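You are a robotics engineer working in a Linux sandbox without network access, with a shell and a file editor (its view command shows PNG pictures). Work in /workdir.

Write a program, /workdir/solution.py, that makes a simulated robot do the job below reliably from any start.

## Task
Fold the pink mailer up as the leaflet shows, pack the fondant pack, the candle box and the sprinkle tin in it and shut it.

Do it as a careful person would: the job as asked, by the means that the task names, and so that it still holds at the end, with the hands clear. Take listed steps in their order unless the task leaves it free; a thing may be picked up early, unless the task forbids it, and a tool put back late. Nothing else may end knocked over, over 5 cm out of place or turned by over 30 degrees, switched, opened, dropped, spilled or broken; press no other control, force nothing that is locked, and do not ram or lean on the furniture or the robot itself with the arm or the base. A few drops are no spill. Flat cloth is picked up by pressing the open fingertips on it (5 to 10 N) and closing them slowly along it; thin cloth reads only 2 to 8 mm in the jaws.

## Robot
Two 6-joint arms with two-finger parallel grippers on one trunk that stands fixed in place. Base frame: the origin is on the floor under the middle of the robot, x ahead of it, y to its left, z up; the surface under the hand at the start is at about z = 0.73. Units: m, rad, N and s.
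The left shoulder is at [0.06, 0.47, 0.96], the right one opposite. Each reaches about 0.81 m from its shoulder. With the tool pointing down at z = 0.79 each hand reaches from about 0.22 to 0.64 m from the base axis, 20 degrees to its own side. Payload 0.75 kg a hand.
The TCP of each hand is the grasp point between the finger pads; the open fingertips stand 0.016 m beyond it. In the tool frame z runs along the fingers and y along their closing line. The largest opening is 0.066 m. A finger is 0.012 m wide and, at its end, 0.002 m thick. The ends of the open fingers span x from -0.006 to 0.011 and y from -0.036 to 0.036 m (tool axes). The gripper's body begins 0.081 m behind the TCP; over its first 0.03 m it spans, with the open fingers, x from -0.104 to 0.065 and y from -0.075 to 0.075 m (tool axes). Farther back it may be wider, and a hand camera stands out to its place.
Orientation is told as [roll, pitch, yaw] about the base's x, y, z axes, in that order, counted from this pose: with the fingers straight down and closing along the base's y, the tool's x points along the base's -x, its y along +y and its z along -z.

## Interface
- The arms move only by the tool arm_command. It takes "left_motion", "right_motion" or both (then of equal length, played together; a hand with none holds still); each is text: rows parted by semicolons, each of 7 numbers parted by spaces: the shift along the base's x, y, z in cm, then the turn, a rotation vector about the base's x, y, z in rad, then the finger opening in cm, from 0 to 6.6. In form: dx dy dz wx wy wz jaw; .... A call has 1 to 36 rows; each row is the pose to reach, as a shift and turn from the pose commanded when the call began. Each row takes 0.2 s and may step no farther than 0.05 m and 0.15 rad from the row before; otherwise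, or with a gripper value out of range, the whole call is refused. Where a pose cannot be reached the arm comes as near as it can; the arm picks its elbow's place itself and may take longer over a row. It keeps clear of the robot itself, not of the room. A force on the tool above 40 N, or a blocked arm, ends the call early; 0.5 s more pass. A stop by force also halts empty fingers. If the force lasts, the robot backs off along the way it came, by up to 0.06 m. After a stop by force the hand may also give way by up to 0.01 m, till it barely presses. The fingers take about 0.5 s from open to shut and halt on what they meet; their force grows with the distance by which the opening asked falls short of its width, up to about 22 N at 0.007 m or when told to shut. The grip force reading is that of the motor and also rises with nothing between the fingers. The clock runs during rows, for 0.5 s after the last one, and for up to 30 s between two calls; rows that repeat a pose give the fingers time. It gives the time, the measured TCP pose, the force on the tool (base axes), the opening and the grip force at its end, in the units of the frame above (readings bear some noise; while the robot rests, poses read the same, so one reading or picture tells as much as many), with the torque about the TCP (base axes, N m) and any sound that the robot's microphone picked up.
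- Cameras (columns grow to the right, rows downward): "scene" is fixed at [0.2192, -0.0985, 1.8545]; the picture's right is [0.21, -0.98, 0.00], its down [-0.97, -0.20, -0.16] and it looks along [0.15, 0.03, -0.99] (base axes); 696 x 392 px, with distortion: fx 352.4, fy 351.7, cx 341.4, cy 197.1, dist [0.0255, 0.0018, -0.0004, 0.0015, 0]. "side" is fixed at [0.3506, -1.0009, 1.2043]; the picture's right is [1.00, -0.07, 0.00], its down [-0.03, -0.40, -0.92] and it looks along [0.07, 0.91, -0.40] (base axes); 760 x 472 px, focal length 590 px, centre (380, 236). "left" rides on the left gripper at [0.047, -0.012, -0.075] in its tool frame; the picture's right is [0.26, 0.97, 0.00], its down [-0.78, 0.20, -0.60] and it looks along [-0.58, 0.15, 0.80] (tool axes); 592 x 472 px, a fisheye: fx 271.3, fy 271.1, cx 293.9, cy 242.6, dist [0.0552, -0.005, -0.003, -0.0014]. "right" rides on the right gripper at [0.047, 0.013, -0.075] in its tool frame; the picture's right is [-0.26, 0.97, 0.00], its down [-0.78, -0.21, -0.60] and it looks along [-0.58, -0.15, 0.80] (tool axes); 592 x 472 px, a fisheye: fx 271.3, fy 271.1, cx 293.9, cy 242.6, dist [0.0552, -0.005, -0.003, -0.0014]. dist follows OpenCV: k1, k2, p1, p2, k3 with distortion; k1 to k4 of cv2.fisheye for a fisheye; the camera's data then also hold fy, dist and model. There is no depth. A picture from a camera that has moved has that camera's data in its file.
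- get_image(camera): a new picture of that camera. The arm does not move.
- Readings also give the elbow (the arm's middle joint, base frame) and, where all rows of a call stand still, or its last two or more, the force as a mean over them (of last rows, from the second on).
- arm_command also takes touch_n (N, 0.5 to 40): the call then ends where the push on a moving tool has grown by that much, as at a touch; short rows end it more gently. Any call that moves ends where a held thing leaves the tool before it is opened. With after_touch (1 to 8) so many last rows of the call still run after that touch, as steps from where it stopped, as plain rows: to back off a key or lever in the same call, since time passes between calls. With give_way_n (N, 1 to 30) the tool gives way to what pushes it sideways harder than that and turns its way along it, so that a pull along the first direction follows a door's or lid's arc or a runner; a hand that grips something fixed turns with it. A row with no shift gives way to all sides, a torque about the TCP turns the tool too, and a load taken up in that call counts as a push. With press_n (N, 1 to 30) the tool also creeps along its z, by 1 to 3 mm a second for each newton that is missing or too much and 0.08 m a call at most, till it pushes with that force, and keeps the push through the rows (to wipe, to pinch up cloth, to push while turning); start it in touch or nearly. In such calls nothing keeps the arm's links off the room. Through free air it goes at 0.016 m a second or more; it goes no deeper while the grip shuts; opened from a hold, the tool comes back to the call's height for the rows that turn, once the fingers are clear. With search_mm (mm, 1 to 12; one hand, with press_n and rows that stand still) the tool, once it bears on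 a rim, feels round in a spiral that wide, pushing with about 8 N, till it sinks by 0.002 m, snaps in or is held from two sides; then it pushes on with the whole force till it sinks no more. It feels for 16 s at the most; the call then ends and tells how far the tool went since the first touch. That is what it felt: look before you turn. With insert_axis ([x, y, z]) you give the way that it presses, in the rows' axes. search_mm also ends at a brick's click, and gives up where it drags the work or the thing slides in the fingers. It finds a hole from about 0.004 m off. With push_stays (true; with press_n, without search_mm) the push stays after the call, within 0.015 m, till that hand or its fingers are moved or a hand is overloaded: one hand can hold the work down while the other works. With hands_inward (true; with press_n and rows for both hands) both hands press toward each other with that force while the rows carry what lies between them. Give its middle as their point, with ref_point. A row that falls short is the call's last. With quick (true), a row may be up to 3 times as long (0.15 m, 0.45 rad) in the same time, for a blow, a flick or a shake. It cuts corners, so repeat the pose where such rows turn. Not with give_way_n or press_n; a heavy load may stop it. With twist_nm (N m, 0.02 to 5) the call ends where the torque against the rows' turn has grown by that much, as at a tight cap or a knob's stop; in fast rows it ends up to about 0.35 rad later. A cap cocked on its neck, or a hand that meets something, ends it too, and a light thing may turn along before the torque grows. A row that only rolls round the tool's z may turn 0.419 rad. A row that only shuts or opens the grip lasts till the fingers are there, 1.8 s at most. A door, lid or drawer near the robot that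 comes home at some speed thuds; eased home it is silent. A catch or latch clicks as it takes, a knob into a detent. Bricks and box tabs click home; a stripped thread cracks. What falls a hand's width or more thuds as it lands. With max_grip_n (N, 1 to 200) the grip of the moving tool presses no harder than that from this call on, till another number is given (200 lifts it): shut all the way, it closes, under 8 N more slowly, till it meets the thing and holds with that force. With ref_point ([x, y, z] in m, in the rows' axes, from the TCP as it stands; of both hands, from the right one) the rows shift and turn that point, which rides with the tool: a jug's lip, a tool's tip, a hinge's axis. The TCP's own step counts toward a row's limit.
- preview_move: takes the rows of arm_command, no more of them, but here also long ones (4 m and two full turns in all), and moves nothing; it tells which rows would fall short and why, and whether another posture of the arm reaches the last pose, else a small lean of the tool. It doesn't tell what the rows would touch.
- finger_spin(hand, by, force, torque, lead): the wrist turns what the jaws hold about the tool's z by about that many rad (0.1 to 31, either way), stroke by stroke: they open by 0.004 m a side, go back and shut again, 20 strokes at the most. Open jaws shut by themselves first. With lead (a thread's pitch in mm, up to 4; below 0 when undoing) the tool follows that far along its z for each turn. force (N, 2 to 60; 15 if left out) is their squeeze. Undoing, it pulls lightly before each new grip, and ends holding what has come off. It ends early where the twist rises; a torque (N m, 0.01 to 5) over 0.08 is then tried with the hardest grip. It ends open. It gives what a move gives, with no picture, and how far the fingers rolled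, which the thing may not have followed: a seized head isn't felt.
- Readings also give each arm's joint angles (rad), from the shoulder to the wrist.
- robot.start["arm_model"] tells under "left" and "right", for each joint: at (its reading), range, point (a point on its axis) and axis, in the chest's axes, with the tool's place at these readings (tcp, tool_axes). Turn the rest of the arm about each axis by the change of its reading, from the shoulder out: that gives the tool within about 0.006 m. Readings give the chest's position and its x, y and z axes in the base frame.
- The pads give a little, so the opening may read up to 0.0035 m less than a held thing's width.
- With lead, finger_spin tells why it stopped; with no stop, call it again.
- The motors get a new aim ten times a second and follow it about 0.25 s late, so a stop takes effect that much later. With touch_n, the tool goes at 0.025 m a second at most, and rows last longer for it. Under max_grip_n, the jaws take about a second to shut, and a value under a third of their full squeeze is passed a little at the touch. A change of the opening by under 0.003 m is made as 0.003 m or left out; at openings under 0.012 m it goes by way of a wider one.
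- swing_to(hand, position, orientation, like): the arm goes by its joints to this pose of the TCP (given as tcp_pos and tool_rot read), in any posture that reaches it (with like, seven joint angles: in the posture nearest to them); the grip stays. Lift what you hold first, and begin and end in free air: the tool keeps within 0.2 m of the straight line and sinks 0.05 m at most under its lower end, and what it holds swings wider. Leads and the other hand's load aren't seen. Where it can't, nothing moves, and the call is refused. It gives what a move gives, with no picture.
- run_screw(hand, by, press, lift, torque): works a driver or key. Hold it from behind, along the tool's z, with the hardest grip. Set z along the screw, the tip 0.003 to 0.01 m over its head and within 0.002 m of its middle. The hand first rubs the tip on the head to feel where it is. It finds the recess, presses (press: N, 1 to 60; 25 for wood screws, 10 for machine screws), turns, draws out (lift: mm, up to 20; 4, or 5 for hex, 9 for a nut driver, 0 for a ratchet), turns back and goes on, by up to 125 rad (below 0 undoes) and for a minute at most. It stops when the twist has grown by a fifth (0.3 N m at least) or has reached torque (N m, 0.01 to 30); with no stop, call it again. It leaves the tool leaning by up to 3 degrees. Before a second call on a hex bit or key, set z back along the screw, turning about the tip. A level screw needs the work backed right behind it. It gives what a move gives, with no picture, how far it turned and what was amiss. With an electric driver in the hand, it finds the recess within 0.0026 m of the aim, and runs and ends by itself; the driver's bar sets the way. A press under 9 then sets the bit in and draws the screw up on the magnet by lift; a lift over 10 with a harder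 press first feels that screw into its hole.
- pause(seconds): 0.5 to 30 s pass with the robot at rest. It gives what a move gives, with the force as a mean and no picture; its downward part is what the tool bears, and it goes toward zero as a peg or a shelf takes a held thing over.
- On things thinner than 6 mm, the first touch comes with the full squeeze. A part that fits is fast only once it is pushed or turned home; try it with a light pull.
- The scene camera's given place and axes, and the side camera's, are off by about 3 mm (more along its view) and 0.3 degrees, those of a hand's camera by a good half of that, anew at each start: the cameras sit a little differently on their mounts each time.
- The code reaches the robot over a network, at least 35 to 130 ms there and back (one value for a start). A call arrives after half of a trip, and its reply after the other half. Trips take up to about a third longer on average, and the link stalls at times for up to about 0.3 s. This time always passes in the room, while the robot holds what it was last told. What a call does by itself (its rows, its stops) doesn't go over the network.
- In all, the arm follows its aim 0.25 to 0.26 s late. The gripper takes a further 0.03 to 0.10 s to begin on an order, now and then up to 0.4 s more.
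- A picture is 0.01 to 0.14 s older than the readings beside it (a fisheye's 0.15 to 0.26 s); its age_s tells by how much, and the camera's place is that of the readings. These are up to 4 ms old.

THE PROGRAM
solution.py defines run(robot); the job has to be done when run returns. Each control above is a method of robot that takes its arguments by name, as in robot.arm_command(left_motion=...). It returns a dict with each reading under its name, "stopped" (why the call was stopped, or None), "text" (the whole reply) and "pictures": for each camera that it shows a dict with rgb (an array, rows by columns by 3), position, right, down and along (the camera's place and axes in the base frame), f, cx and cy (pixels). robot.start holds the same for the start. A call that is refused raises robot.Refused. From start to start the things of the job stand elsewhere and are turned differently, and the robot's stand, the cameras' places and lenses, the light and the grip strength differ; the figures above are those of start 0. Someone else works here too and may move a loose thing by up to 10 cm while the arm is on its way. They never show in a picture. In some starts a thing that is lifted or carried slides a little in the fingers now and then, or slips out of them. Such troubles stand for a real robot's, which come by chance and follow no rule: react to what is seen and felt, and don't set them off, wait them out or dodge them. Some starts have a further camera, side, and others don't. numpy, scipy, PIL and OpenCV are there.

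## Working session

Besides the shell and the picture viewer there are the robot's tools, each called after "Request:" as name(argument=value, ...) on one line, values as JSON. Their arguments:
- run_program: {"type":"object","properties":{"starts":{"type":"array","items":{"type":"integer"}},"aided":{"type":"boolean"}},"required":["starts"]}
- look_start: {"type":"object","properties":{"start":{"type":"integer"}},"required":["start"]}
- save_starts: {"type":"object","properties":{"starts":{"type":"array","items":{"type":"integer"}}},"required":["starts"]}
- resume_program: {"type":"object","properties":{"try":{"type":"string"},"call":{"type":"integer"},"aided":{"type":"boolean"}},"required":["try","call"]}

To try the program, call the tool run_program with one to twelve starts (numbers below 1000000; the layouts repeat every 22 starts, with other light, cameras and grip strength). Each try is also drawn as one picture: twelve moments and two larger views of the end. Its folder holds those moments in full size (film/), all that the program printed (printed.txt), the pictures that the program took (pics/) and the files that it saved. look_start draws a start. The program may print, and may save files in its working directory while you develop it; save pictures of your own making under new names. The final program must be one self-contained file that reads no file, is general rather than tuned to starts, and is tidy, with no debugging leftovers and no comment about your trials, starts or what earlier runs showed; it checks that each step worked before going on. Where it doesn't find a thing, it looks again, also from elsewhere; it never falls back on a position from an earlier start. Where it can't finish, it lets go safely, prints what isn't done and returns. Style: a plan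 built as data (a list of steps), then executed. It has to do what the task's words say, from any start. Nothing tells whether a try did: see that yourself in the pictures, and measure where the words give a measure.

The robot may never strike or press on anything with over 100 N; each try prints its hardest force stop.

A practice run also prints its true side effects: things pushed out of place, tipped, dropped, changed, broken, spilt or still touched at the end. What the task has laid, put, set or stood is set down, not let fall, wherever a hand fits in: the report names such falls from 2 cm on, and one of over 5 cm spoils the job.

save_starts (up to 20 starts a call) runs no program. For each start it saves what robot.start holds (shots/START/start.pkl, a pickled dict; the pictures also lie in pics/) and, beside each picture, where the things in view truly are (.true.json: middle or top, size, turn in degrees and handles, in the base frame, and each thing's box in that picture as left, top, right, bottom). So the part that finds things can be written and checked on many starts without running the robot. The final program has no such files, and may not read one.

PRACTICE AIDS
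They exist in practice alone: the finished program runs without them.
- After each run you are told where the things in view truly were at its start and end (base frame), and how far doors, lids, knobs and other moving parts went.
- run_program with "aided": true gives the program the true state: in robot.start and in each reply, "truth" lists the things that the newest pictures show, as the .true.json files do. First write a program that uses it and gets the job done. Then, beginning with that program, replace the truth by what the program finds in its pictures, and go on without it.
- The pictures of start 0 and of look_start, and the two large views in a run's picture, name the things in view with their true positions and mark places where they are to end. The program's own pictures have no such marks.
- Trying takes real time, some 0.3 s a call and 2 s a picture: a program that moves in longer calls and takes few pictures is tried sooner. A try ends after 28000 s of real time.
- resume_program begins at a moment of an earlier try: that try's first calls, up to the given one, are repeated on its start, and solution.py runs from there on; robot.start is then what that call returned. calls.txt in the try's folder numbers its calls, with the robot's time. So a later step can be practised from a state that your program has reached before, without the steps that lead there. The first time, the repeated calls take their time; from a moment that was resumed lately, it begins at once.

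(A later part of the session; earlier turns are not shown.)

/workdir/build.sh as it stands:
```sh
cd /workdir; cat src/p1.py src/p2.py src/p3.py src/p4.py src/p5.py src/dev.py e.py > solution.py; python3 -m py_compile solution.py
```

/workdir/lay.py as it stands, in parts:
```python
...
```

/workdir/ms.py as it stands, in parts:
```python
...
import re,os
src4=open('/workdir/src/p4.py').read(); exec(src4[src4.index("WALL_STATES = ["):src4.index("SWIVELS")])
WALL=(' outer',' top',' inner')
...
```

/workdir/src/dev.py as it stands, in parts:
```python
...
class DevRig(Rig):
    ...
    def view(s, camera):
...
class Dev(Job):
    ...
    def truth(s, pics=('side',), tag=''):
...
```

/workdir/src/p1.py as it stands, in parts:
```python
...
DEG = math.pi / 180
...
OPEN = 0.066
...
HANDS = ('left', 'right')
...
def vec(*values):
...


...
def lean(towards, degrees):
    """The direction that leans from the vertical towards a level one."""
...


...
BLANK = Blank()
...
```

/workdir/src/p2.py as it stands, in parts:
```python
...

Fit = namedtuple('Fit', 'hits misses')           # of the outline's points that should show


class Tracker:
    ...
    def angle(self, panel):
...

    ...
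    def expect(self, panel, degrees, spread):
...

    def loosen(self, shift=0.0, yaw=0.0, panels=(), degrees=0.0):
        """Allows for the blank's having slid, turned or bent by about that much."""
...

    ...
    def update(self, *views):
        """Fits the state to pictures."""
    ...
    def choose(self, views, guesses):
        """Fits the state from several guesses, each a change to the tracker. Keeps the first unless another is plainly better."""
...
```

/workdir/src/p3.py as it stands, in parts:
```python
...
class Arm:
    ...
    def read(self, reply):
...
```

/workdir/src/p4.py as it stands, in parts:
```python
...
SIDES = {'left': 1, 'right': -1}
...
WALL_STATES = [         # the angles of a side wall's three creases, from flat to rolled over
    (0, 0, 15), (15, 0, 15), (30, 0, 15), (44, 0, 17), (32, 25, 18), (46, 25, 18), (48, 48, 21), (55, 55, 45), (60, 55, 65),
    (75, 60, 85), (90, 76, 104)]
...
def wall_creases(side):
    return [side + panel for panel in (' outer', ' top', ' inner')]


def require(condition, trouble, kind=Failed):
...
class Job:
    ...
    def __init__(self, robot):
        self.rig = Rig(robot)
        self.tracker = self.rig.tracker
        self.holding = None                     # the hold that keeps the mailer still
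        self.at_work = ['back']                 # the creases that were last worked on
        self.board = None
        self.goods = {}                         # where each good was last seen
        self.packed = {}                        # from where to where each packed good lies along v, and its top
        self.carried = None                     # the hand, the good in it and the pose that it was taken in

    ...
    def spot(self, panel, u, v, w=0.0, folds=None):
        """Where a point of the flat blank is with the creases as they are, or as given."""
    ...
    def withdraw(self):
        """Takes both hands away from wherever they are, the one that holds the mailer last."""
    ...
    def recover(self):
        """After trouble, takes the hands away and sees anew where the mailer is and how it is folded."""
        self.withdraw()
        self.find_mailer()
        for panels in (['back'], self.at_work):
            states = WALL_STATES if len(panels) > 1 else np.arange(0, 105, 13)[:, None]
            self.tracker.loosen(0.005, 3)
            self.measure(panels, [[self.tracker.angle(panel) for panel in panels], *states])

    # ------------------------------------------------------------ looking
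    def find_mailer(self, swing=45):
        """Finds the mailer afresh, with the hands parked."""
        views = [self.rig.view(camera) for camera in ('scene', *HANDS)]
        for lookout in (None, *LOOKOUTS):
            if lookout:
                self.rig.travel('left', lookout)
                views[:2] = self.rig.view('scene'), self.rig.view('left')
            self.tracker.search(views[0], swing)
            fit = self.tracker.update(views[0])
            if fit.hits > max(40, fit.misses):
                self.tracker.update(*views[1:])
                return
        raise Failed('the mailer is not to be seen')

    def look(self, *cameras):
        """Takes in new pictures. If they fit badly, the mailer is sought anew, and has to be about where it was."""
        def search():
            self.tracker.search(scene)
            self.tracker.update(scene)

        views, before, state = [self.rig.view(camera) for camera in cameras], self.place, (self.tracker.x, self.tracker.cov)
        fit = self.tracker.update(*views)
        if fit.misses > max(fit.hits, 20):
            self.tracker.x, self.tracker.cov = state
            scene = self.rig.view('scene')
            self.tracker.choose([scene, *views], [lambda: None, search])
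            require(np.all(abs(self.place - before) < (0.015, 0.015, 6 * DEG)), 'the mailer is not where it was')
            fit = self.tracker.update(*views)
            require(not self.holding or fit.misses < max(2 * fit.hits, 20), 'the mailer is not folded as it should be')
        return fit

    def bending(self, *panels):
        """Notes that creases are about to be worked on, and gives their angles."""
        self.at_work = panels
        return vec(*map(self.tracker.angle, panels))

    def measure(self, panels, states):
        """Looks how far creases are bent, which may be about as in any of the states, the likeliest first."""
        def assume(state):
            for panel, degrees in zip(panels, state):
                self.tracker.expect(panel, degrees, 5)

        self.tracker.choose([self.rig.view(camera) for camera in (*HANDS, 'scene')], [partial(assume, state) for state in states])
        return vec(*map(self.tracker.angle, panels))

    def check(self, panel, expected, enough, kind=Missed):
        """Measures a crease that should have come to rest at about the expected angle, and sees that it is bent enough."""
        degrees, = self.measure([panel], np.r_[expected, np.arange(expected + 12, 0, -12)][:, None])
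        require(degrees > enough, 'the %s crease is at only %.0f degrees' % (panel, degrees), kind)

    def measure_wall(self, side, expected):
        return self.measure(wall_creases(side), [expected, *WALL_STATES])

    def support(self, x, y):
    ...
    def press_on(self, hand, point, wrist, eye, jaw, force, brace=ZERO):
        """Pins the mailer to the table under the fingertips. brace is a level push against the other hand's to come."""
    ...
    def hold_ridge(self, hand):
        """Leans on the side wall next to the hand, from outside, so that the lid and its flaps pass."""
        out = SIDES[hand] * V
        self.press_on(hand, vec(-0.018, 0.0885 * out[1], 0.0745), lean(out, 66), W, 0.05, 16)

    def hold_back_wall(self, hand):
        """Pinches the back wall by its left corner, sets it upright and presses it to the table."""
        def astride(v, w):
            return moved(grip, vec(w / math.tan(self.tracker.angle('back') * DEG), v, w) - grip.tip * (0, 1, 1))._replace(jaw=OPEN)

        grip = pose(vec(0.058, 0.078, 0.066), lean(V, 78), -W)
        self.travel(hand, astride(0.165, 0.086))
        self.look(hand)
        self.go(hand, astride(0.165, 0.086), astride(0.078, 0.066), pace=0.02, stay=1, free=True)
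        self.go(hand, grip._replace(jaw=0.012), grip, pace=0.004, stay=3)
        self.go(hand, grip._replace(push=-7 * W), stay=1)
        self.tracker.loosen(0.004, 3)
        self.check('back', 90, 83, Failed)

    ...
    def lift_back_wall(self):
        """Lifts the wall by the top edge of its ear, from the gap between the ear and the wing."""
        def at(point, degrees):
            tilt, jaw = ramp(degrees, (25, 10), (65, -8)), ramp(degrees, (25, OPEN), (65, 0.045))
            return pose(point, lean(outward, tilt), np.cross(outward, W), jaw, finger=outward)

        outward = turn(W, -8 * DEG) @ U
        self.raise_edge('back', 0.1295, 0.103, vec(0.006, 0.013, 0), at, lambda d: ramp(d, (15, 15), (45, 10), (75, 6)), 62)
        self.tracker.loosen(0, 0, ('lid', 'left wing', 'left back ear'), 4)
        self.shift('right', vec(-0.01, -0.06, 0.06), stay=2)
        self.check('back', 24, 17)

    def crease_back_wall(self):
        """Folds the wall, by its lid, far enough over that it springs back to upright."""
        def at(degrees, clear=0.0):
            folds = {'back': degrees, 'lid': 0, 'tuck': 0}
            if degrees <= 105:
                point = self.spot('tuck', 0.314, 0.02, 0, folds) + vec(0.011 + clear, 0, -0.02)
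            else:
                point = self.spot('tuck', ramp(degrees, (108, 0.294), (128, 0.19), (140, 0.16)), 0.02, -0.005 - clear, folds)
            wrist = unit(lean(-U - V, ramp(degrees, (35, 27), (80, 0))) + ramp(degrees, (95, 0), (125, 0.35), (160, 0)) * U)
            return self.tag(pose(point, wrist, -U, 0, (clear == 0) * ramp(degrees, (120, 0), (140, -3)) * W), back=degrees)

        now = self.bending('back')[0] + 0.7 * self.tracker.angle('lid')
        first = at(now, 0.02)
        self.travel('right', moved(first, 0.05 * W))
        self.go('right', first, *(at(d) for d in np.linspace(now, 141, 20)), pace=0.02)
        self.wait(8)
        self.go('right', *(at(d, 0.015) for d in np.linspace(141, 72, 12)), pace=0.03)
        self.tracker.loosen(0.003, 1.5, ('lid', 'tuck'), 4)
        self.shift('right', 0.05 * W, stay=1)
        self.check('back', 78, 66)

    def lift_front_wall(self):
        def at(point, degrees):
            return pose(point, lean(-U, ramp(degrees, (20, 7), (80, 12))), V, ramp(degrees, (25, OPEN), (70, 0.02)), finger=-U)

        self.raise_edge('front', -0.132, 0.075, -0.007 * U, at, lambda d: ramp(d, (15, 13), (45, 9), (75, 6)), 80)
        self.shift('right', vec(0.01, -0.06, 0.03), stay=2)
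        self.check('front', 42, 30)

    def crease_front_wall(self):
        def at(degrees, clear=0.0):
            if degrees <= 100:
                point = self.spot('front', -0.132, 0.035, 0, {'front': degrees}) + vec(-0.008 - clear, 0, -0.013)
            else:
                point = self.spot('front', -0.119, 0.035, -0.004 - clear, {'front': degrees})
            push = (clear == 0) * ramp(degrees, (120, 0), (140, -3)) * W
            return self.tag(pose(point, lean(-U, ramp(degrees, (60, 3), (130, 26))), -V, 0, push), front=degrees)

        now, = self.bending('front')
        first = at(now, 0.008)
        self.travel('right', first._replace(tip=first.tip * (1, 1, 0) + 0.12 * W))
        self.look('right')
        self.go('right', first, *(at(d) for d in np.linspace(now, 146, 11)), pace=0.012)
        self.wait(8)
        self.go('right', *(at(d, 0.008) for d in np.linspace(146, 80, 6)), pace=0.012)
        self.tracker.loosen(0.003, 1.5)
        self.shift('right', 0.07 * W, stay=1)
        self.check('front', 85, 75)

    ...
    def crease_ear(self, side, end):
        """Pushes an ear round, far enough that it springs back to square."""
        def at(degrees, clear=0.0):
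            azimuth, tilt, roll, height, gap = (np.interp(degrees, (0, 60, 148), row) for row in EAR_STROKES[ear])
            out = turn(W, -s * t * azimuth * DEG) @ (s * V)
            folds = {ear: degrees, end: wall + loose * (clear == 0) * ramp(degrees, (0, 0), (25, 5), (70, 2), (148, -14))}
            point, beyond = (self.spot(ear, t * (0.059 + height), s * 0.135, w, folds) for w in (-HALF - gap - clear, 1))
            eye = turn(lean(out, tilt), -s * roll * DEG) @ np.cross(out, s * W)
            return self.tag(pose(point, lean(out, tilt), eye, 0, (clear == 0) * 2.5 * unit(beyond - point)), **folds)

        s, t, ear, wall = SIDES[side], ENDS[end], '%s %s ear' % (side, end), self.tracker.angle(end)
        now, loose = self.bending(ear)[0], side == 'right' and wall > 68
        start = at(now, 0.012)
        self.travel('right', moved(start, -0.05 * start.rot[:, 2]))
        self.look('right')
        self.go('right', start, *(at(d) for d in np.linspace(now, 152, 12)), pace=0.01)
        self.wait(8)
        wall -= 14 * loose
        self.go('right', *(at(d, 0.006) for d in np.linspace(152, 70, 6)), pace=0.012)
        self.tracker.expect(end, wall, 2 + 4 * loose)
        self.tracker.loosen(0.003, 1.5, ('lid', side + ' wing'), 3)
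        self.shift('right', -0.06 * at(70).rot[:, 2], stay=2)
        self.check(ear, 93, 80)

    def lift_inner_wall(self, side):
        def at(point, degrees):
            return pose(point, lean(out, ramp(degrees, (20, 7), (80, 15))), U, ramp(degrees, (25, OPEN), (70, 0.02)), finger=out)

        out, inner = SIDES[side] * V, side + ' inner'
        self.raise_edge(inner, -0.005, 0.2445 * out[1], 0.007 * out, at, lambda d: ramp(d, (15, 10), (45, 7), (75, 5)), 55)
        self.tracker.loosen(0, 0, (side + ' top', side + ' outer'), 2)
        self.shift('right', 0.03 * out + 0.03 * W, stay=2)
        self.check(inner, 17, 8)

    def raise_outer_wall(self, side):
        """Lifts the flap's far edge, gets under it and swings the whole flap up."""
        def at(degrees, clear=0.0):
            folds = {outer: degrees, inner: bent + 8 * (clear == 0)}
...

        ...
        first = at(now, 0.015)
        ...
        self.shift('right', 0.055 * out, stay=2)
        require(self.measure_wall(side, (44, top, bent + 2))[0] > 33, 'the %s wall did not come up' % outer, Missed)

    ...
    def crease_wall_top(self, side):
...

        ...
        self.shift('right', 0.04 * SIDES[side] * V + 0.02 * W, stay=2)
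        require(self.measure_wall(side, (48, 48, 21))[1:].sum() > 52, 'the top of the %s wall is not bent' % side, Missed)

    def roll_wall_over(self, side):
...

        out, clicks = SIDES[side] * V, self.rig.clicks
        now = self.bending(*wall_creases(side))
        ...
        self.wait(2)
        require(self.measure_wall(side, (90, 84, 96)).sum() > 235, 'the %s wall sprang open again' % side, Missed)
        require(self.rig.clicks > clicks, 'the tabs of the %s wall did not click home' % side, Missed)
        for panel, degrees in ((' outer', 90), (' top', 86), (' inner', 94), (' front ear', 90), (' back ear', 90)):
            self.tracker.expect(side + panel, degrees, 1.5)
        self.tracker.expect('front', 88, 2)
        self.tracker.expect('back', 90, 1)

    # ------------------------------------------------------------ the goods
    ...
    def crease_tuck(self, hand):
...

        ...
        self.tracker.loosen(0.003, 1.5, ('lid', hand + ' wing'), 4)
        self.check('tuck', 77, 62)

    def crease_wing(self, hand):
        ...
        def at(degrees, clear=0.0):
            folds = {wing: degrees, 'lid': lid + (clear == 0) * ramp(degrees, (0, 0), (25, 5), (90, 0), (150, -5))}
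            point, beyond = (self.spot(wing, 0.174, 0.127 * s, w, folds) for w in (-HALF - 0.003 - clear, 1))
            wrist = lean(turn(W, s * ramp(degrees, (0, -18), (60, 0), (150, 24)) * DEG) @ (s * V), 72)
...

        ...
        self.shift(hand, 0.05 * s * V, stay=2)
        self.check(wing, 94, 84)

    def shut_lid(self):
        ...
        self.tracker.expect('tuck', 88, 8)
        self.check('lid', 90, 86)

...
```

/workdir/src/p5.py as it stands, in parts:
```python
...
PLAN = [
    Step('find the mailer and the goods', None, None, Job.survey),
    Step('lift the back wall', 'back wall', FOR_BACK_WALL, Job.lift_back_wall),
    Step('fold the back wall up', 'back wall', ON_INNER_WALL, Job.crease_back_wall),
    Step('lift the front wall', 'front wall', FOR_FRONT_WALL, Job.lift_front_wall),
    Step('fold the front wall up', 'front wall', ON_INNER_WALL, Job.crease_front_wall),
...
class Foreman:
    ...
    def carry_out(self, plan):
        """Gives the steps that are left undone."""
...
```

```bash
cd /workdir && cp -r src src_ctx9 && python3 - <<'E'
import re
p='src/p4.py'; s=open(p).read()
s=s.replace("self.press_on(hand, vec(-0.018, 0.0885 * out[1], 0.0745), lean(out, 66), W, 0.05, 16)","self.press_on(hand, vec(-0.008, 0.0885 * out[1], 0.0745), lean(out, 66), W, OPEN, 22)")
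s=s.replace("self.spot(wing, 0.174, 0.127 * s, w, folds)","self.spot(wing, 0.18, 0.132 * s, w, folds)")
open(p,'w').write(s)
E
cat c3.py; cat chk.py | head -120
```

```text
"""whole plan on a layout, ideal execution"""
from chk import *
import lay,time,os
def make(n):
    T,c,a,B=lay.layout(n); j=Check(*c,a)
    for g in GOODS:
        if g in T: j.goods[g]=vec(*T[g]['centre'][:2],T[g].get('yaw',0)*DEG)
    j.board=vec(*B.mean(0),math.atan2(*(B[0]-B[1])[::-1])); j.note_obstacles()
    def sight(v,g,top): return j.placed(pose(ZERO,W,U)).tip
    j.tracker.sight=sight
    return j
if __name__=='__main__':
  for n in map(int,sys.argv[2:]):
    j=make(n); j.quick=sys.argv[1]=='q'; f=Foreman(j); print('#',n,j.place*(1,1,1/DEG),list(k[:4] for k in j.goods)); st=None
    for step in PLAN[1:int(os.environ.get('N',99))]:
        if step.arguments and step.work is Job.pack and step.arguments[0] not in j.goods: continue
        try: f.do(step)
        except Failed as e: print('  FAILED',step.name,e)
        if f.stand[0]!=st: st=f.stand[0]; print(' >',st,(f.stand[1]*(1000,1000,1/DEG)).round(),'gap %.0f'%(1000*f.gap_to_board(j.place)))
        j.report()
"""design checker: ideal execution with clearance checks.  from chk import *; j=Check(cx,cy,a); j.step(); j.report()"""
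import pickle,types,sys,os
from scipy.spatial import cKDTree
for f in ('p1','p2','p3','p4','p5'): exec(compile(open('/workdir/src/%s.py'%f).read(),f,'exec'))
np.set_printoptions(precision=2,suppress=True,linewidth=200)
def _box(x,y,z,d=0.008):
    g=[np.linspace(a,b,max(2,int(abs(b-a)/d)+1)) for a,b in (x,y,z)]; P=np.stack(np.meshgrid(*g,indexing='ij'),-1); m=np.ones(P.shape[:3],bool); m[1:-1,1:-1,1:-1]=0; return P[m]
PARTS={'rail':_box((-.03,.03),(-.075,.075),(-.111,-.081)),'d405':_box((-.104,-.03),(-.025,.025),(-.13,-.081)),'eye':_box((.03,.065),(-.03,.03),(-.10,-.062)),'wrist':_box((-.03,.03),(-.04,.04),(-.22,-.111))}
def cloud(gap):
    P=[];L=[]
    for s in (1,-1):
        for d in np.arange(0,0.098,0.004):
            e=min(d,.06); t=.002+e*.38
            q=[(x,s*(gap/2+y),.016-d) for x in np.linspace(-.001-min(d*.14+max(0,d-.04)*.5,.025),.0085+e*.31,3+int(d/.008)) for y in (0,t)]; P+=q; L+=['tip' if d<.025 else 'finger']*len(q)
    for k,v in PARTS.items(): P+=list(v); L+=[k]*len(v)
    return np.array(P),np.array(L)
CL={}
TAGS={}
class Stub:
    def __init__(s): s.start=pickle.load(open('/workdir/shots/0/start.pkl','rb'))
class CRig(Rig):
    def call(s,*a,**k): return {'text':'','stopped':None}
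    def where(s,h): return s.goal(h)
    def view(s,c): return None
    def travel(s,h,goal):
        arm=s.arms[h]; q=arm.chain.posture(goal.tip-goal.rot@TIP,goal.rot); f=sys._getframe()
        while f.f_code.co_name in ('travel','park'): f=f.f_back
        if q is not None and os.environ.get('T'):
            r=Room(s,h,max(arm.jaw,goal.jaw)); c=r.clearances(arm.aim)*1000,r.clearances(q)*1000; N=BLANK.names+['table','plate','sl','sr','far']+['good']*len(s.obstacles)+['mate']
            if min(map(min,c))<16: print('      travel %s:%d %s from %.0f %s to %.0f %s'%(f.f_code.co_name,f.f_lineno,h[0],c[0].min(),N[c[0].argmin()],c[1].min(),N[c[1].argmin()]))
        Rig.travel(s,h,goal)
    def anchor(s,*a): pass
    def swing(s,h,o,like): s.arms[h].q=s.arms[h].aim
    def move(s,hand,goals,pace=0.04,stay=0,free=False,**o):
        arm=s.arms[hand]; last=s.goal(hand); f=sys._getframe()
        while f.f_code.co_name in ('move','go','travel','shift','<lambda>','let_go','park'): f=f.f_back
        key='%s:%d %s'%(f.f_code.co_name,f.f_lineno,hand[0]); x=s.tracker.x; self_x=x.copy()
        for g in goals:
            sh,an=apart(last,g); n=math.ceil(max(sh/.015,an/.2,.5)); x0=x.copy(); tag=TAGS.get(id(g.tip),(None,{}))[1]
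            for k,p in enumerate(between(last,g,n)):
                for nm,d in tag.items(): i=BLANK.index[nm]; x[i]=x0[i]+(d*DEG-x0[i])*(k+1)/n
                q0=arm.aim; arm.next_order(p); arm.q=arm.aim; arm.gap=arm.jaw; s.job.inspect(key,hand,p,tag,abs(arm.aim-q0).max())
            last=g
        return ''
class Check(Job):
    def __init__(s,cx,cy,a,**ang):
        Job.__init__(s,Stub()); s.rig.__class__=CRig; s.rig.job=s; s.quick=False; s.tracker.x[[0,1,3]]=cx,cy,a*DEG; s.bad={}; s.set(**ang)
        for h,arm in s.rig.arms.items(): p=PARKED[h]; arm.q=arm.aim=arm.chain.posture(p.tip-p.rot@TIP,p.rot)
    def set(s,**ang):
        for k,d in ang.items(): s.tracker.expect(k.replace('_',' '),d,1)
    def tag(s,p,**folds): p=p._replace(tip=p.tip.copy()); TAGS[id(p.tip)]=(p,{k.replace('_',' '):v for k,v in folds.items()}); return p
    def placed(s,p,place=None):
        q=Job.placed(s,p,place)
        if id(p.tip) in TAGS: TAGS[id(q.tip)]=(q,TAGS[id(p.tip)][1])
        return q
    def look(s,*c): return Fit(50,0)
    def find_mailer(s,*a): pass
    def find_goods(s,*n): s.note_obstacles()
    def sight(s,view,name): return s.goods[name]
    def has_load(s): return True
    def shows_in_box(s,name,camera,rest):
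        if camera!='scene': v=s.free_spot(GOODS[name])[0]; s.packed[name]=v-.023,v+.023,rest+.017; s.note_obstacles()
        return name in s.packed
    def carry(s,place):
        s.quick,q=True,s.quick; Job.carry(s,place); s.quick=q
    def measure(s,panels,states):
        for p,d in zip(panels,states[0]): s.tracker.expect(p,d,1)
        return vec(*states[0])
    def wait(s,t): s.rig.clicks+=2
    def pts(s,h):
        arm=s.rig.arms[h]; k=round(arm.jaw*200)
        if k not in CL: CL[k]=cloud(k/200)
        p,R,J,_=arm.chain.joints(arm.aim); return CL[k][0]@R.T+p,CL[k][1],np.linspace(J[2],J[4],14),J
    def inspect(s,key,h,p,tag,dq):
        b=s.bad.setdefault(key,{}); at=(' @%d'%list(tag.values())[0]) if tag else ''
        def note(k,v):
            if v<b.get(k,(9e9,))[0]: b[k]=(v,at)
        arm=s.rig.arms[h]; q=arm.aim; P,L,F,J=s.pts(h); r=np.linalg.norm(J[4]-J[1]); e=np.linalg.norm(s.rig.goal(h).tip-p.tip)
        if r>.595 or e>1e-3: note('REACH',-(r+e)*1000)
        m=np.minimum(q-arm.chain.limits[:,0],arm.chain.limits[:,1]-q)
        if m.min()<.1: note('LIMIT%d'%m.argmin(),m.min()/DEG)
        if abs(q[4])<.25: note('q5',abs(q[4])/DEG)
        d=np.linalg.norm(np.maximum(np.c_[P[:,0]-.18,np.abs(P[:,2]-.803)-.03],0),axis=1)
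        if d.min()<.012: note('plate-'+L[d.argmin()],d.min()*1000)
        body=(L!='tip')&(L!='finger'); d=P[body,2].min()-TABLE
        if d<.012: note('table',d*1000)
        for nm,(gx,gy,ga) in s.goods.items():
            if nm in s.packed: continue
            pl=block(vec(gx,gy,TABLE),(GOODS[nm].length/2,GOODS[nm].width/2,.025),ga); d=(P@pl[:,:3].T-pl[:,3]).max(1)
            if d.min()<.012 and not key.startswith(('pick','pack','set_down')) or d.min()<.002 and L[d.argmin()]!='tip': note(nm[:4]+'/'+L[d.argmin()],d.min()*1000)
        if s.board is not None and not key.startswith('pick'):
            pl=block(vec(*s.board[:2],TABLE),BOARD,s.board[2]); d=(P@pl[:,:3].T-pl[:,3]).max(1)
            if d.min()<.008: note('board/'+L[d.argmin()],d.min()*1000)
        if s.quick: return
        P2,L2,F2,_=s.pts(other(h)); T=cKDTree(P); d,i=T.query(P2,distance_upper_bound=.02)
        if d.min()<.015: note('hands %s-%s'%(L[i[d.argmin()]],L2[d.argmin()]),d.min()*1000)
        d=min(T.query(F2)[0].min(),cKDTree(P2).query(F)[0].min())-.035
        if d<.015: note('forearm',d*1000)
        rots,shifts,_=BLANK.place(s.tracker.x); PP=np.vstack([P,F]); LL=np.r_[L,['forearm']*len(F)]; pad=(LL=='forearm')*.035
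        for nm,pl,R,t in zip(BLANK.names,BLANK.planes,rots,shifts):
            d=(((PP-t)@R)@pl[:,:3].T-pl[:,3]).max(1)-pad; flat=abs(R[2,2])>.99 and t[2]<.74
            d[(LL=='tip')&(flat or any(nm==k or k in nm or (k=='back' and nm in('lid','tuck')) or k[:5] in('left ','right') and k.split()[1] in('inner','outer') and nm.split()[-1] in('inner','outer','top') for k in tag))]=1
            if d.min()<(.02 if LL[d.argmin()]=="forearm" else .006): note('%s/%s'%(nm,LL[d.argmin()]),d.min()*1000)
    def report(s):
        for k,b in s.bad.items():
            if b: print('  ',k,'; '.join('%s %.0f%s'%(n,v,at) for n,(v,at) in b.items()))
        s.bad={}
```

```bash
cd /workdir && OMP_NUM_THREADS=1 python3 c3.py f 6 2>&1 | sed -n '/> lid/,$p' | cut -c1-260
cat > e.py <<'E'
STATE = '052_start6/s500.pkl'
def script(j):
    j.boss.most = 1
    j.rig.verbose = True
    j.boss.carry_out(PLAN[21:]); j.withdraw(); j.truth(('side','scene'))
E
bash build.sh
```

```text
 > lid [ 335. -175.  353.] gap 60
   press_on:228 r right front ear/tip 2; right back ear/tip 5; right outer/tip 1; right top/tip -1; right inner/tip 3
   crease_tuck:681 l left wing/finger -1 @130
   crease_tuck:683 l left wing/finger -1 @130
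   release:89 r right front ear/tip 2; right back ear/tip 5; right outer/tip 1; right top/tip -1; right inner/tip 3
   press_on:227 l left wing/tip 6
   press_on:228 l left front ear/tip 2; left back ear/tip 5; left wing/tip 6; left outer/tip 1; left top/tip -1; left inner/tip 3
   shut_lid:735 r lid/tip -0
```

Request:
resume_program(try="052_start6", call=500, aided=true)

```text
start 6: the program ran to its end; ended at 1194 s after 58 calls; force stops 0; side effects: none; picture: runs/056_start6/film.png
truly, at the start (base frame, m): pink mailer middle [0.339, -0.312, 0.731], turned -89.0 degrees; fondant pack middle [0.538, 0.056, 0.746], turned 172.0 degrees; pink mailer inside top [0.343, -0.312, 0.733], turned -89.0 degrees; candle box middle [0.534, -0.034, 0.746], turned -179.0 degrees; sprinkle tin middle [0.542, 0.146, 0.746], turned 177.0 degrees; pink mailer back wall middle [0.435, -0.311, 0.731], turned to -0.0 degrees (shut 90.0, open 0.0); pink mailer right back ear middle [0.435, -0.427, 0.731], turned to 0.0 degrees (shut 90.0, open 0.0); pink mailer right outer wall middle [0.342, -0.442, 0.731], turned to -0.0 degrees (shut 90.0, open 0.0); pink mailer lid middle [0.529, -0.309, 0.731], turned to -0.0 degrees (shut 90.0, open 0.0); pink mailer left inner wall middle [0.336, -0.103, 0.731], turned to 0.0 degrees (shut 90.0, open 0.0); pink mailer right lid wing middle [0.53, -0.418, 0.731], turned to 0.0 degrees (shut 90.0, open 0.0); pink mailer left back ear middle [0.431, -0.194, 0.731], turned to 0.0 degrees (shut 90.0, open 0.0); pink mailer right wall top middle [0.342, -0.482, 0.731], turned to 0.0 degrees (shut 90.0, open 0.0); pink mailer front wall middle [0.244, -0.314, 0.731], turned to 0.0 degrees (shut 90.0, open 0.0);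 pink mailer left wall top middle [0.336, -0.142, 0.731], turned to 0.0 degrees (shut 90.0, open 0.0); pink mailer left outer wall middle [0.337, -0.182, 0.731], turned to -0.0 degrees (shut 90.0, open 0.0)
truly, at the end (base frame, m): pink mailer middle [0.331, -0.176, 0.731], turned -97.0 degrees; pink mailer right wall top middle [0.32, -0.265, 0.804], turned to 94.0 degrees (shut 90.0, open 0.0); pink mailer right outer wall middle [0.319, -0.269, 0.768], turned to 89.6 degrees (shut 90.0, open 0.0); pink mailer right inner wall middle [0.32, -0.262, 0.768], turned to 85.4 degrees (shut 90.0, open 0.0); pink mailer right lid wing middle [0.322, -0.255, 0.775], turned to 95.5 degrees (shut 90.0, open 0.0); pink mailer left wall top middle [0.342, -0.086, 0.805], turned to 80.7 degrees (shut 90.0, open 0.0); pink mailer lid middle [0.331, -0.176, 0.802], turned to 91.1 degrees (shut 90.0, open 0.0); pink mailer left outer wall middle [0.342, -0.083, 0.768], turned to 89.7 degrees (shut 90.0, open 0.0); pink mailer left inner wall middle [0.341, -0.09, 0.77], turned to 98.6 degrees (shut 90.0, open 0.0); pink mailer left lid wing middle [0.342, -0.096, 0.775], turned to 93.0 degrees (shut 90.0, open 0.0); pink mailer tuck flap middle [0.275, -0.169, 0.767], turned to 88.5 degrees (shut 90.0, open 0.0); pink mailer front wall middle [0.272, -0.169, 0.768], turned to 89.3 degrees (shut 90.0, open 0.0); pink mailer back wall middle [0.389, -0.183, 0.768], turned to 91.0 degrees (shut 90.0, open 0.0); goods board middle [0.541, 0.054, 0.734], turned 177.0 degrees
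truly, parts that move: pink mailer back wall turns from 90 (shut) to 0 (open) degrees: -0 at the start, -0 to 91 on the way, 91 at the end; pink mailer right back ear turns from 90 (shut) to 0 (open) degrees: 0 at the start, 0 to 89.5 on the way, 89.5 at the end; pink mailer right outer wall turns from 90 (shut) to 0 (open) degrees: -0 at the start, -0 to 89.7 on the way, 89.6 at the end; pink mailer lid turns from 90 (shut) to 0 (open) degrees: -0 at the start, -3.3 to 91.3 on the way, 91.1 at the end; pink mailer left inner wall turns from 90 (shut) to 0 (open) degrees: 0 at the start, 0 to 98.7 on the way, 98.6 at the end; pink mailer right lid wing turns from 90 (shut) to 0 (open) degrees: 0 at the start, 0 to 160.8 on the way, 95.5 at the end; pink mailer left back ear turns from 90 (shut) to 0 (open) degrees: 0 at the start, 0 to 90.1 on the way, 90.1 at the end; pink mailer right wall top turns from 90 (shut) to 0 (open) degrees: 0 at the start, 0 to 94.9 on the way, 94 at the end
```

```bash
cd /workdir && cut -c1-200 runs/056_start6/log.txt
```

```text
== s500 t=0 21 fold the left wing
    l [ 44.  41. 125.] err [4.6 3.1 1.1] F [-7. 10.  4.] gap 0.0 grip 26.2
   TRUE@wait (0.332 -0.174 -7) tuck=79 lbe=90 lw=156 lt=81 li=99 rbe=90 ro=90 rt=95 ri=85
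    l [ 14. 105. 122.] err [1.  0.5 0.3] F [-8.  6.  3.] gap 0.0 grip 26.4
   measure@510   lw 91/93
   TRUE front=89 lw=93 lo=90 rfe=90
== s511 t=1081 22 fold the right wing
    l [-4. 88. 82.] err [ 3.8 -0.4  2.5] F [ 2.  0. 29.] gap 65.6 grip 0.1
    r [ 43. -39. 126.] err [ 2.2 -0.5  0.7] F [-5. -4.  4.] gap 0.0 grip 25.3
   TRUE@wait back=89 rw=161
    r [  17. -104.  124.] err [ 1.7  1.  -0.1] F [-5.  1.  4.] gap 0.0 grip 25.4
   measure@527   rw 93/96
   TRUE lfe=90 rw=96
== s528 t=1126 23 shut the lid
    r [-18. -29. 128.] err [-2.   1.2  3. ] F [2. 4. 4.] gap 36.4 grip 3.6
   TRUE@probe lid=45 tuck=115
    r [-18. -29. 128.] err [-2.   1.2  3. ] F [2. 4. 4.] gap 36.4 grip 3.6
    r [-29. -26. 100.] err [-0.7  3.5  2.6] F [-1. -1.  3.] gap 38.8 grip 3.4
   TRUE@probe lid=65
    r [-29. -26. 100.] err [-0.7  3.5  2.6] F [-1. -1.  3.] gap 38.8 grip 3.4
    r [-49. -30.  77.] err [ 3.6 -0.4  0.2] F [ 2. -0.  6.] gap 66.0 grip 0.6
    r [-51. -32.  72.] err [ 1.6 -1.7 -4.6] F [ 3.  2. 11.] gap 66.0 grip 1.0
   TRUE@wait lid=91 tuck=88
   measure@547   lid 89/91
== s558 t=1193 end
```

View /workdir/runs/056_start6/film.png

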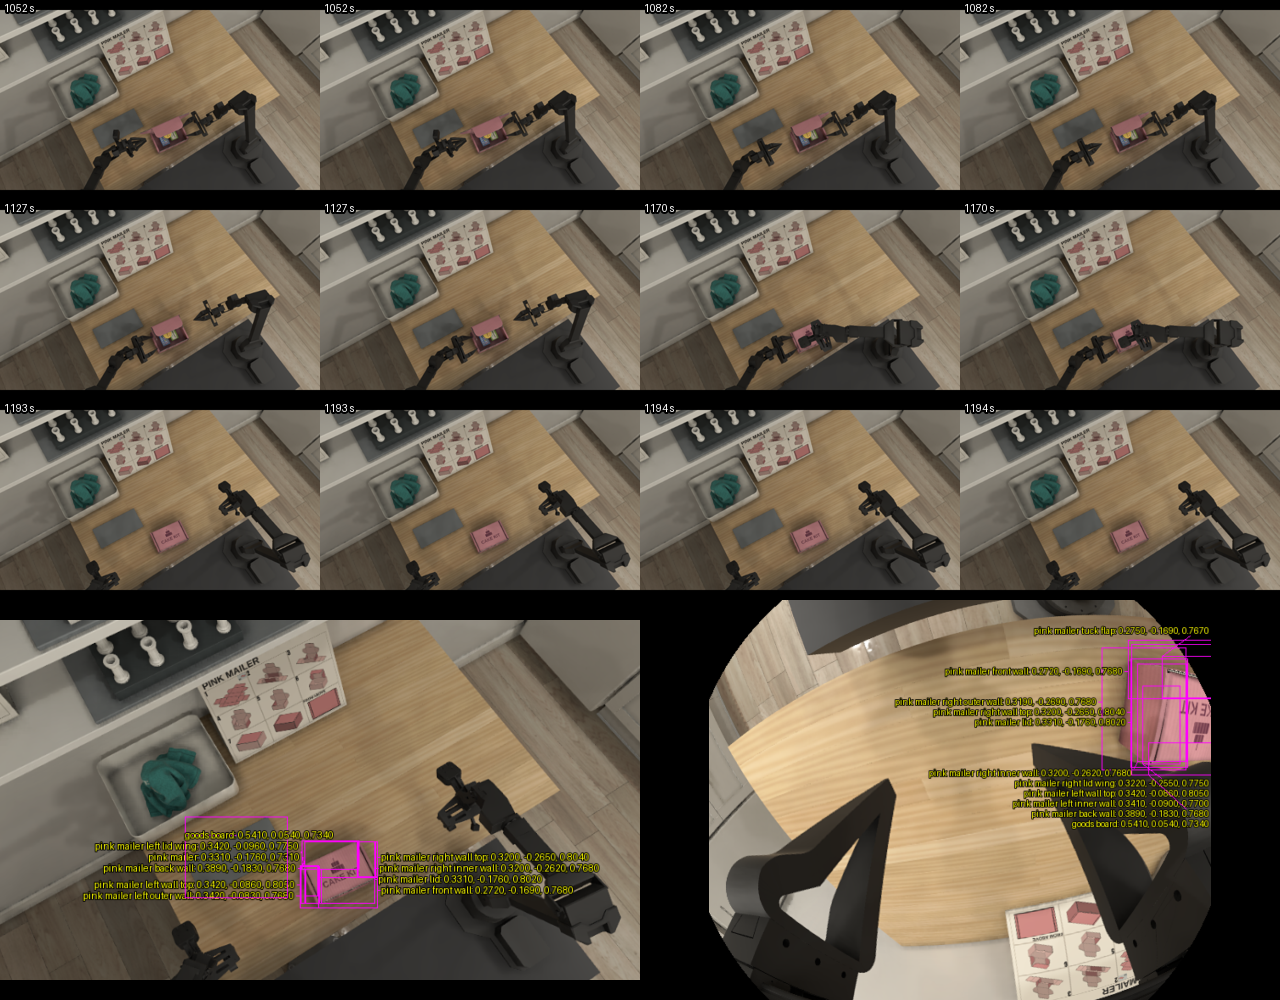

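```bash
cd /workdir && python3 - <<'E'
p='src/p4.py'; s=open(p).read()
def rep(a,b,n=1):
    global s
    assert s.count(a)==n,(a,s.count(a)); s=s.replace(a,b)
rep('''        self.at_work = ['back']                 # the creases that were last worked on
''','''        self.at_work = ('back',)                # the creases that were last worked on
        self.locked = set()                     # the creases that a finished side wall keeps still
        self.clicks_before = {}                 # how many clicks were heard before each side wall was rolled over
''')
rep('''        self.withdraw()
        self.find_mailer()
        for panels in (['back'], self.at_work):
            states = WALL_STATES if len(panels) > 1 else np.arange(0, 105, 13)[:, None]
            self.tracker.loosen(0.005, 3)
            self.measure(panels, [[self.tracker.angle(panel) for panel in panels], *states])
''','''        self.withdraw()
        self.refit(self.pictures())
''')
rep('''    def look(self, *cameras):
        """Takes in new pictures. If they fit badly, the mailer is sought anew, and has to be about where it was."""
        def search():
            self.tracker.search(scene)
            self.tracker.update(scene)

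        views, before, state = [self.rig.view(camera) for camera in cameras], self.place, (self.tracker.x, self.tracker.cov)
        fit = self.tracker.update(*views)
        if fit.misses > max(fit.hits, 20):
            self.tracker.x, self.tracker.cov = state
            scene = self.rig.view('scene')
            self.tracker.choose([scene, *views], [lambda: None, search])
            require(np.all(abs(self.place - before) < (0.015, 0.015, 6 * DEG)), 'the mailer is not where it was')
            fit = self.tracker.update(*views)
            require(not self.holding or fit.misses < max(2 * fit.hits, 20), 'the mailer is not folded as it should be')
        return fit
''','''    def pictures(self):
        return [self.rig.view(camera) for camera in ('scene', *HANDS)]

    def assume(self, panels, state):
        for panel, degrees in zip(panels, state):
            self.tracker.expect(panel, degrees, 5)

    def refit(self, views):
        """Seeks the mailer, and the angle of each crease that is free to move, afresh in pictures that fit badly."""
        def search():
            self.tracker.search(views[0])
            self.tracker.update(views[0])

        def vary(panels, state):
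            self.tracker.loosen(0.006, 2)
            self.assume(panels, state)

        groups = [self.at_work, *((panel,) for panel in BLANK.index if panel.split()[-1] not in ('outer', 'top', 'inner')),
                  *map(wall_creases, SIDES)]
        for _ in range(2):
            fit = self.tracker.choose(views, [partial(vary, (), ()), search])
            for panels in dict.fromkeys(groups):
                if self.locked.isdisjoint(panels) and (panels == self.at_work or not fit.good):
                    states = WALL_STATES if len(panels) > 1 else np.arange(0, 105, 13)[:, None]
                    fit = self.tracker.choose(views, [partial(vary, panels, state) for state in (self.angles(panels), *states)])
            if fit.good:
                break

    def doubt_state(self, before):
        """Fits everything afresh, from a state of the tracker. The mailer has to be about where it was."""
        self.tracker.x, self.tracker.cov = before
        place = self.place
        self.refit(self.pictures())
        require(np.all(abs(self.place - place) < (0.015, 0.015, 6 * DEG)), 'the mailer is not where it was')

    def look(self, *cameras):
        """Takes in new pictures. The mailer has to be about where and as it was."""
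        before = self.tracker.x, self.tracker.cov
        fit = self.tracker.update(*(self.rig.view(camera) for camera in cameras))
        if fit.misses > max(fit.hits, 20):
            self.doubt_state(before)
            require(np.all(abs(self.tracker.x - before[0])[6:BLANK.size] < 20 * DEG), 'the mailer is not folded as it was')
        return fit

    def angles(self, panels):
        return vec(*map(self.tracker.angle, panels))
''')
rep('''        self.at_work = panels
        return vec(*map(self.tracker.angle, panels))
''','''        self.at_work = panels
        return self.angles(panels)
''')
rep('''    def measure(self, panels, states):
        """Looks how far creases are bent, which may be about as in any of the states, the likeliest first."""
        def assume(state):
            for panel, degrees in zip(panels, state):
                self.tracker.expect(panel, degrees, 5)

        self.tracker.choose([self.rig.view(camera) for camera in (*HANDS, 'scene')], [partial(assume, state) for state in states])
        return vec(*map(self.tracker.angle, panels))

    def check(self, panel, expected, enough, kind=Missed):
        """Measures a crease that should have come to rest at about the expected angle, and sees that it is bent enough."""
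        degrees, = self.measure([panel], np.r_[expected, np.arange(expected + 12, 0, -12)][:, None])
        require(degrees > enough, 'the %s crease is at only %.0f degrees' % (panel, degrees), kind)

    def measure_wall(self, side, expected):
        return self.measure(wall_creases(side), [expected, *WALL_STATES])
''','''    def measure(self, panels, *expected):
        """Looks how far creases are bent that should have come to rest at about these angles."""
        others = WALL_STATES if len(panels) > 1 else np.arange(expected[0] + 12, 0, -12)[:, None]
        self.assume(panels, expected)
        before = self.tracker.x, self.tracker.cov
        if not self.tracker.choose(self.pictures(), [partial(self.assume, panels, state) for state in (expected, *others)]).good:
            self.doubt_state(before)
        return self.angles(panels)
''')
rep("    return [side + panel for panel in (' outer', ' top', ' inner')]","    return side + ' outer', side + ' top', side + ' inner'")
rep("        views = [self.rig.view(camera) for camera in ('scene', *HANDS)]\n        for lookout","        views = self.pictures()\n        for lookout")
rep("self.check('back', 90, 83, Failed)","require(self.measure(['back'], 90)[0] > 83, 'the back wall is not held upright')")
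rep("self.check('back', 24, 17)","self.measure(['back'], 24)")
rep("self.check('back', 78, 66)","self.measure(['back'], 78)")
rep("self.check('front', 42, 30)","self.measure(['front'], 42)")
rep("self.check('front', 85, 75)","self.measure(['front'], 85)")
rep("self.check(ear, 93, 80)","self.measure([ear], 93)")
rep("self.check(inner, 17, 8)","self.measure([inner], 17)")
rep("require(self.measure_wall(side, (44, top, bent + 2))[0] > 33, 'the %s wall did not come up' % outer, Missed)","self.measure(wall_creases(side), 44, top, bent + 2)")
rep("require(self.measure_wall(side, (48, 48, 21))[1:].sum() > 52, 'the top of the %s wall is not bent' % side, Missed)","self.measure(wall_creases(side), 48, 48, 21)")
rep("require(self.measure_wall(side, (90, 84, 96)).sum() > 235,","require(self.measure(wall_creases(side), 90, 84, 96).sum() > 235,")
rep("out, clicks = SIDES[side] * V, self.rig.clicks","out, clicks = SIDES[side] * V, self.clicks_before.setdefault(side, self.rig.clicks)")
rep('''        for panel, degrees in ((' outer', 90), (' top', 86), (' inner', 94), (' front ear', 90), (' back ear', 90)):
            self.tracker.expect(side + panel, degrees, 1.5)
        self.tracker.expect('front', 88, 2)
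        self.tracker.expect('back', 90, 1)
''','''        creases = (*wall_creases(side), side + ' front ear', side + ' back ear', 'front', 'back')
        self.locked.update(creases)
        for panel, degrees in zip(creases, (90, 86, 94, 90, 90, 88, 90)):
            self.tracker.expect(panel, degrees, 1.5)
''')
rep("self.check('tuck', 77, 62)","self.measure(['tuck'], 77)")
rep("self.check(wing, 94, 84)","self.measure([wing], 94)")
rep("self.check('lid', 90, 86)","self.measure(['lid'], 90)")
open(p,'w').write(s)

p='src/p2.py'; s=open(p).read()
rep('''Fit = namedtuple('Fit', 'hits misses')           # of the outline's points that should show
''','''class Fit(namedtuple('Fit', 'hits misses')):
    """How many of the outline's points that should show in the pictures do, and how many don't."""

    @property
    def good(self):
        return self.misses < max(0.25 * self.hits, 15)
''')
open(p,'w').write(s)
E
cat ms.py; cat t6.py | head -50; cat sm.py
```

```text
"""offline replay of recorded measurements. cases() -> list of dict(run, n, step, views, x, cov, T)"""
from off import *
import re,os
src4=open('/workdir/src/p4.py').read(); exec(src4[src4.index("WALL_STATES = ["):src4.index("SWIVELS")])
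WALL=(' outer',' top',' inner')
TRUE = {'front': 'front wall', 'back': 'back wall', 'lid': 'lid', 'tuck': 'tuck flap'}
for _s in HANDS: TRUE.update({_s + ' front ear': _s + ' front ear', _s + ' back ear': _s + ' back ear', _s + ' wing': _s + ' lid wing', _s + ' outer': _s + ' outer wall', _s + ' top': _s + ' wall top', _s + ' inner': _s + ' inner wall'})
def short(n): return ''.join(w[0] for w in n.split()) if ' ' in n else n
def rng(p,lo,hi): return [p],np.arange(lo,hi+1,11)[:,None]
def wl(s): return [s+p for p in WALL],WALL_STATES
WHAT={1:rng('back',3,36),2:rng('back',20,90),3:rng('front',3,50),4:rng('front',40,95),5:rng('right back ear',5,104),6:rng('right front ear',5,104),7:rng('right inner',3,36),8:wl('right'),9:wl('right'),10:wl('right'),
 11:rng('left back ear',5,104),12:rng('left front ear',5,104),13:rng('left inner',3,36),14:wl('left'),15:wl('left'),16:wl('left'),20:rng('tuck',3,92),21:rng('left wing',5,105),22:rng('right wing',5,105),23:rng('lid',35,91)}
def getview(s,model):
    a=s['arm'] and types.SimpleNamespace(chain=Chain(model[s['camera']],vec(0,0,.96)),**s['arm'])
    p=dict(s['picture']); p['rgb']=cv2.imdecode(p['rgb'],1) if p['rgb'].ndim<3 else p['rgb']
    return View(s['camera'],p,a)
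def cases(*prefixes):
    out=[]
    for d in sorted(sum((glob.glob('/workdir/runs/%s*'%p) for p in prefixes),[])):
        S=pickle.load(open(d+'/views.pkl','rb')); model=pickle.load(open(sorted(glob.glob(d+'/s*.pkl'))[0],'rb'))['model']
        marks=[(int(a),int(b)) for a,b in re.findall(r'== s(\d+) t=\d+ (\d+)',open(d+'/log.txt').read())]
        for a,b,c in zip(S,S[1:],S[2:]):
            if [s['camera'] for s in (a,b,c)]==['left','right','scene'] and c['n']==a['n']+2:
                k=[m for n,m in marks if n<a['n']][-1]
                if k in WHAT: out.append(dict(run=os.path.basename(d),n=c['n'],step=k,raw=(a,b,c),model=model,T={**a['T'],**b['T'],**c['T']}))
    return out
def truth(c,p): return c['T'].get(TRUE[p],{}).get('now',np.nan)
def setup(c):
    t=Tracker(); t.x,t.cov=c['raw'][0]['x'].copy(),c['raw'][0]['cov'].copy()
    return t,[getview(s,c['model']) for s in c['raw']]
from ms import *
R=pickle.load(open('t4.pkl','rb'))
r=[]
for run,n,k,T,out in R:
    b=max(out,key=lambda o:sum(o[3])-o[2]); r.append((round(b[2]/b[1],2),k))
print(sorted(r)[-14:])
for c in cases('054'):
    if c['n'] in (510,527,547,550,635,658):
        panels,states=WHAT[c['step']]; t0,V_=setup(c); out=[]
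        for st in states:
            t=Tracker(); t.x,t.cov=t0.x.copy(),t0.cov.copy()
            for p,a in zip(panels,st): t.expect(p,a,6)
            f=t.update(*V_); out.append('%.0f:%d/%d/%d'%(t.angle(panels[0]),sum(map(t.explained,V_)),f.hits,f.misses))
        print(c['n'],panels,truth(c,panels[0]),*out)
"""compact summary of runs: sm.py PREFIX [first step [last]]"""
import sys,glob,re
lo=int(sys.argv[2]) if len(sys.argv)>2 else 0; hi=int(sys.argv[3]) if len(sys.argv)>3 else 99
for d in sorted(glob.glob('/workdir/runs/%s*'%sys.argv[1])):
    print('#',d.split('/')[-1]); k=0; out=[]
    for l in open(d+'/log.txt'):
        if 'stops so far' in l: continue
        l=re.sub(r'\(the readings are.*?one\)?','',l)
        m=re.match(r'== s(\d+) t=(\d+) (\d+)?',l)
        if m:
            k=int(m[3]) if m[3] else k
            if lo<=k<=hi: out.append('\n%s s%s:'%(m[3] or 'end',m[1]))
        elif lo<=k<=hi: out.append(re.sub(r'\s+',' ',l).replace('TRUE@wait','W').replace('TRUE@probe','P').replace('TRUE','T').replace('measure','m').replace('array','').replace('.,',',').replace('. ',' ').replace('0.','.').strip()+';')
    print(' '.join(out).strip())
```

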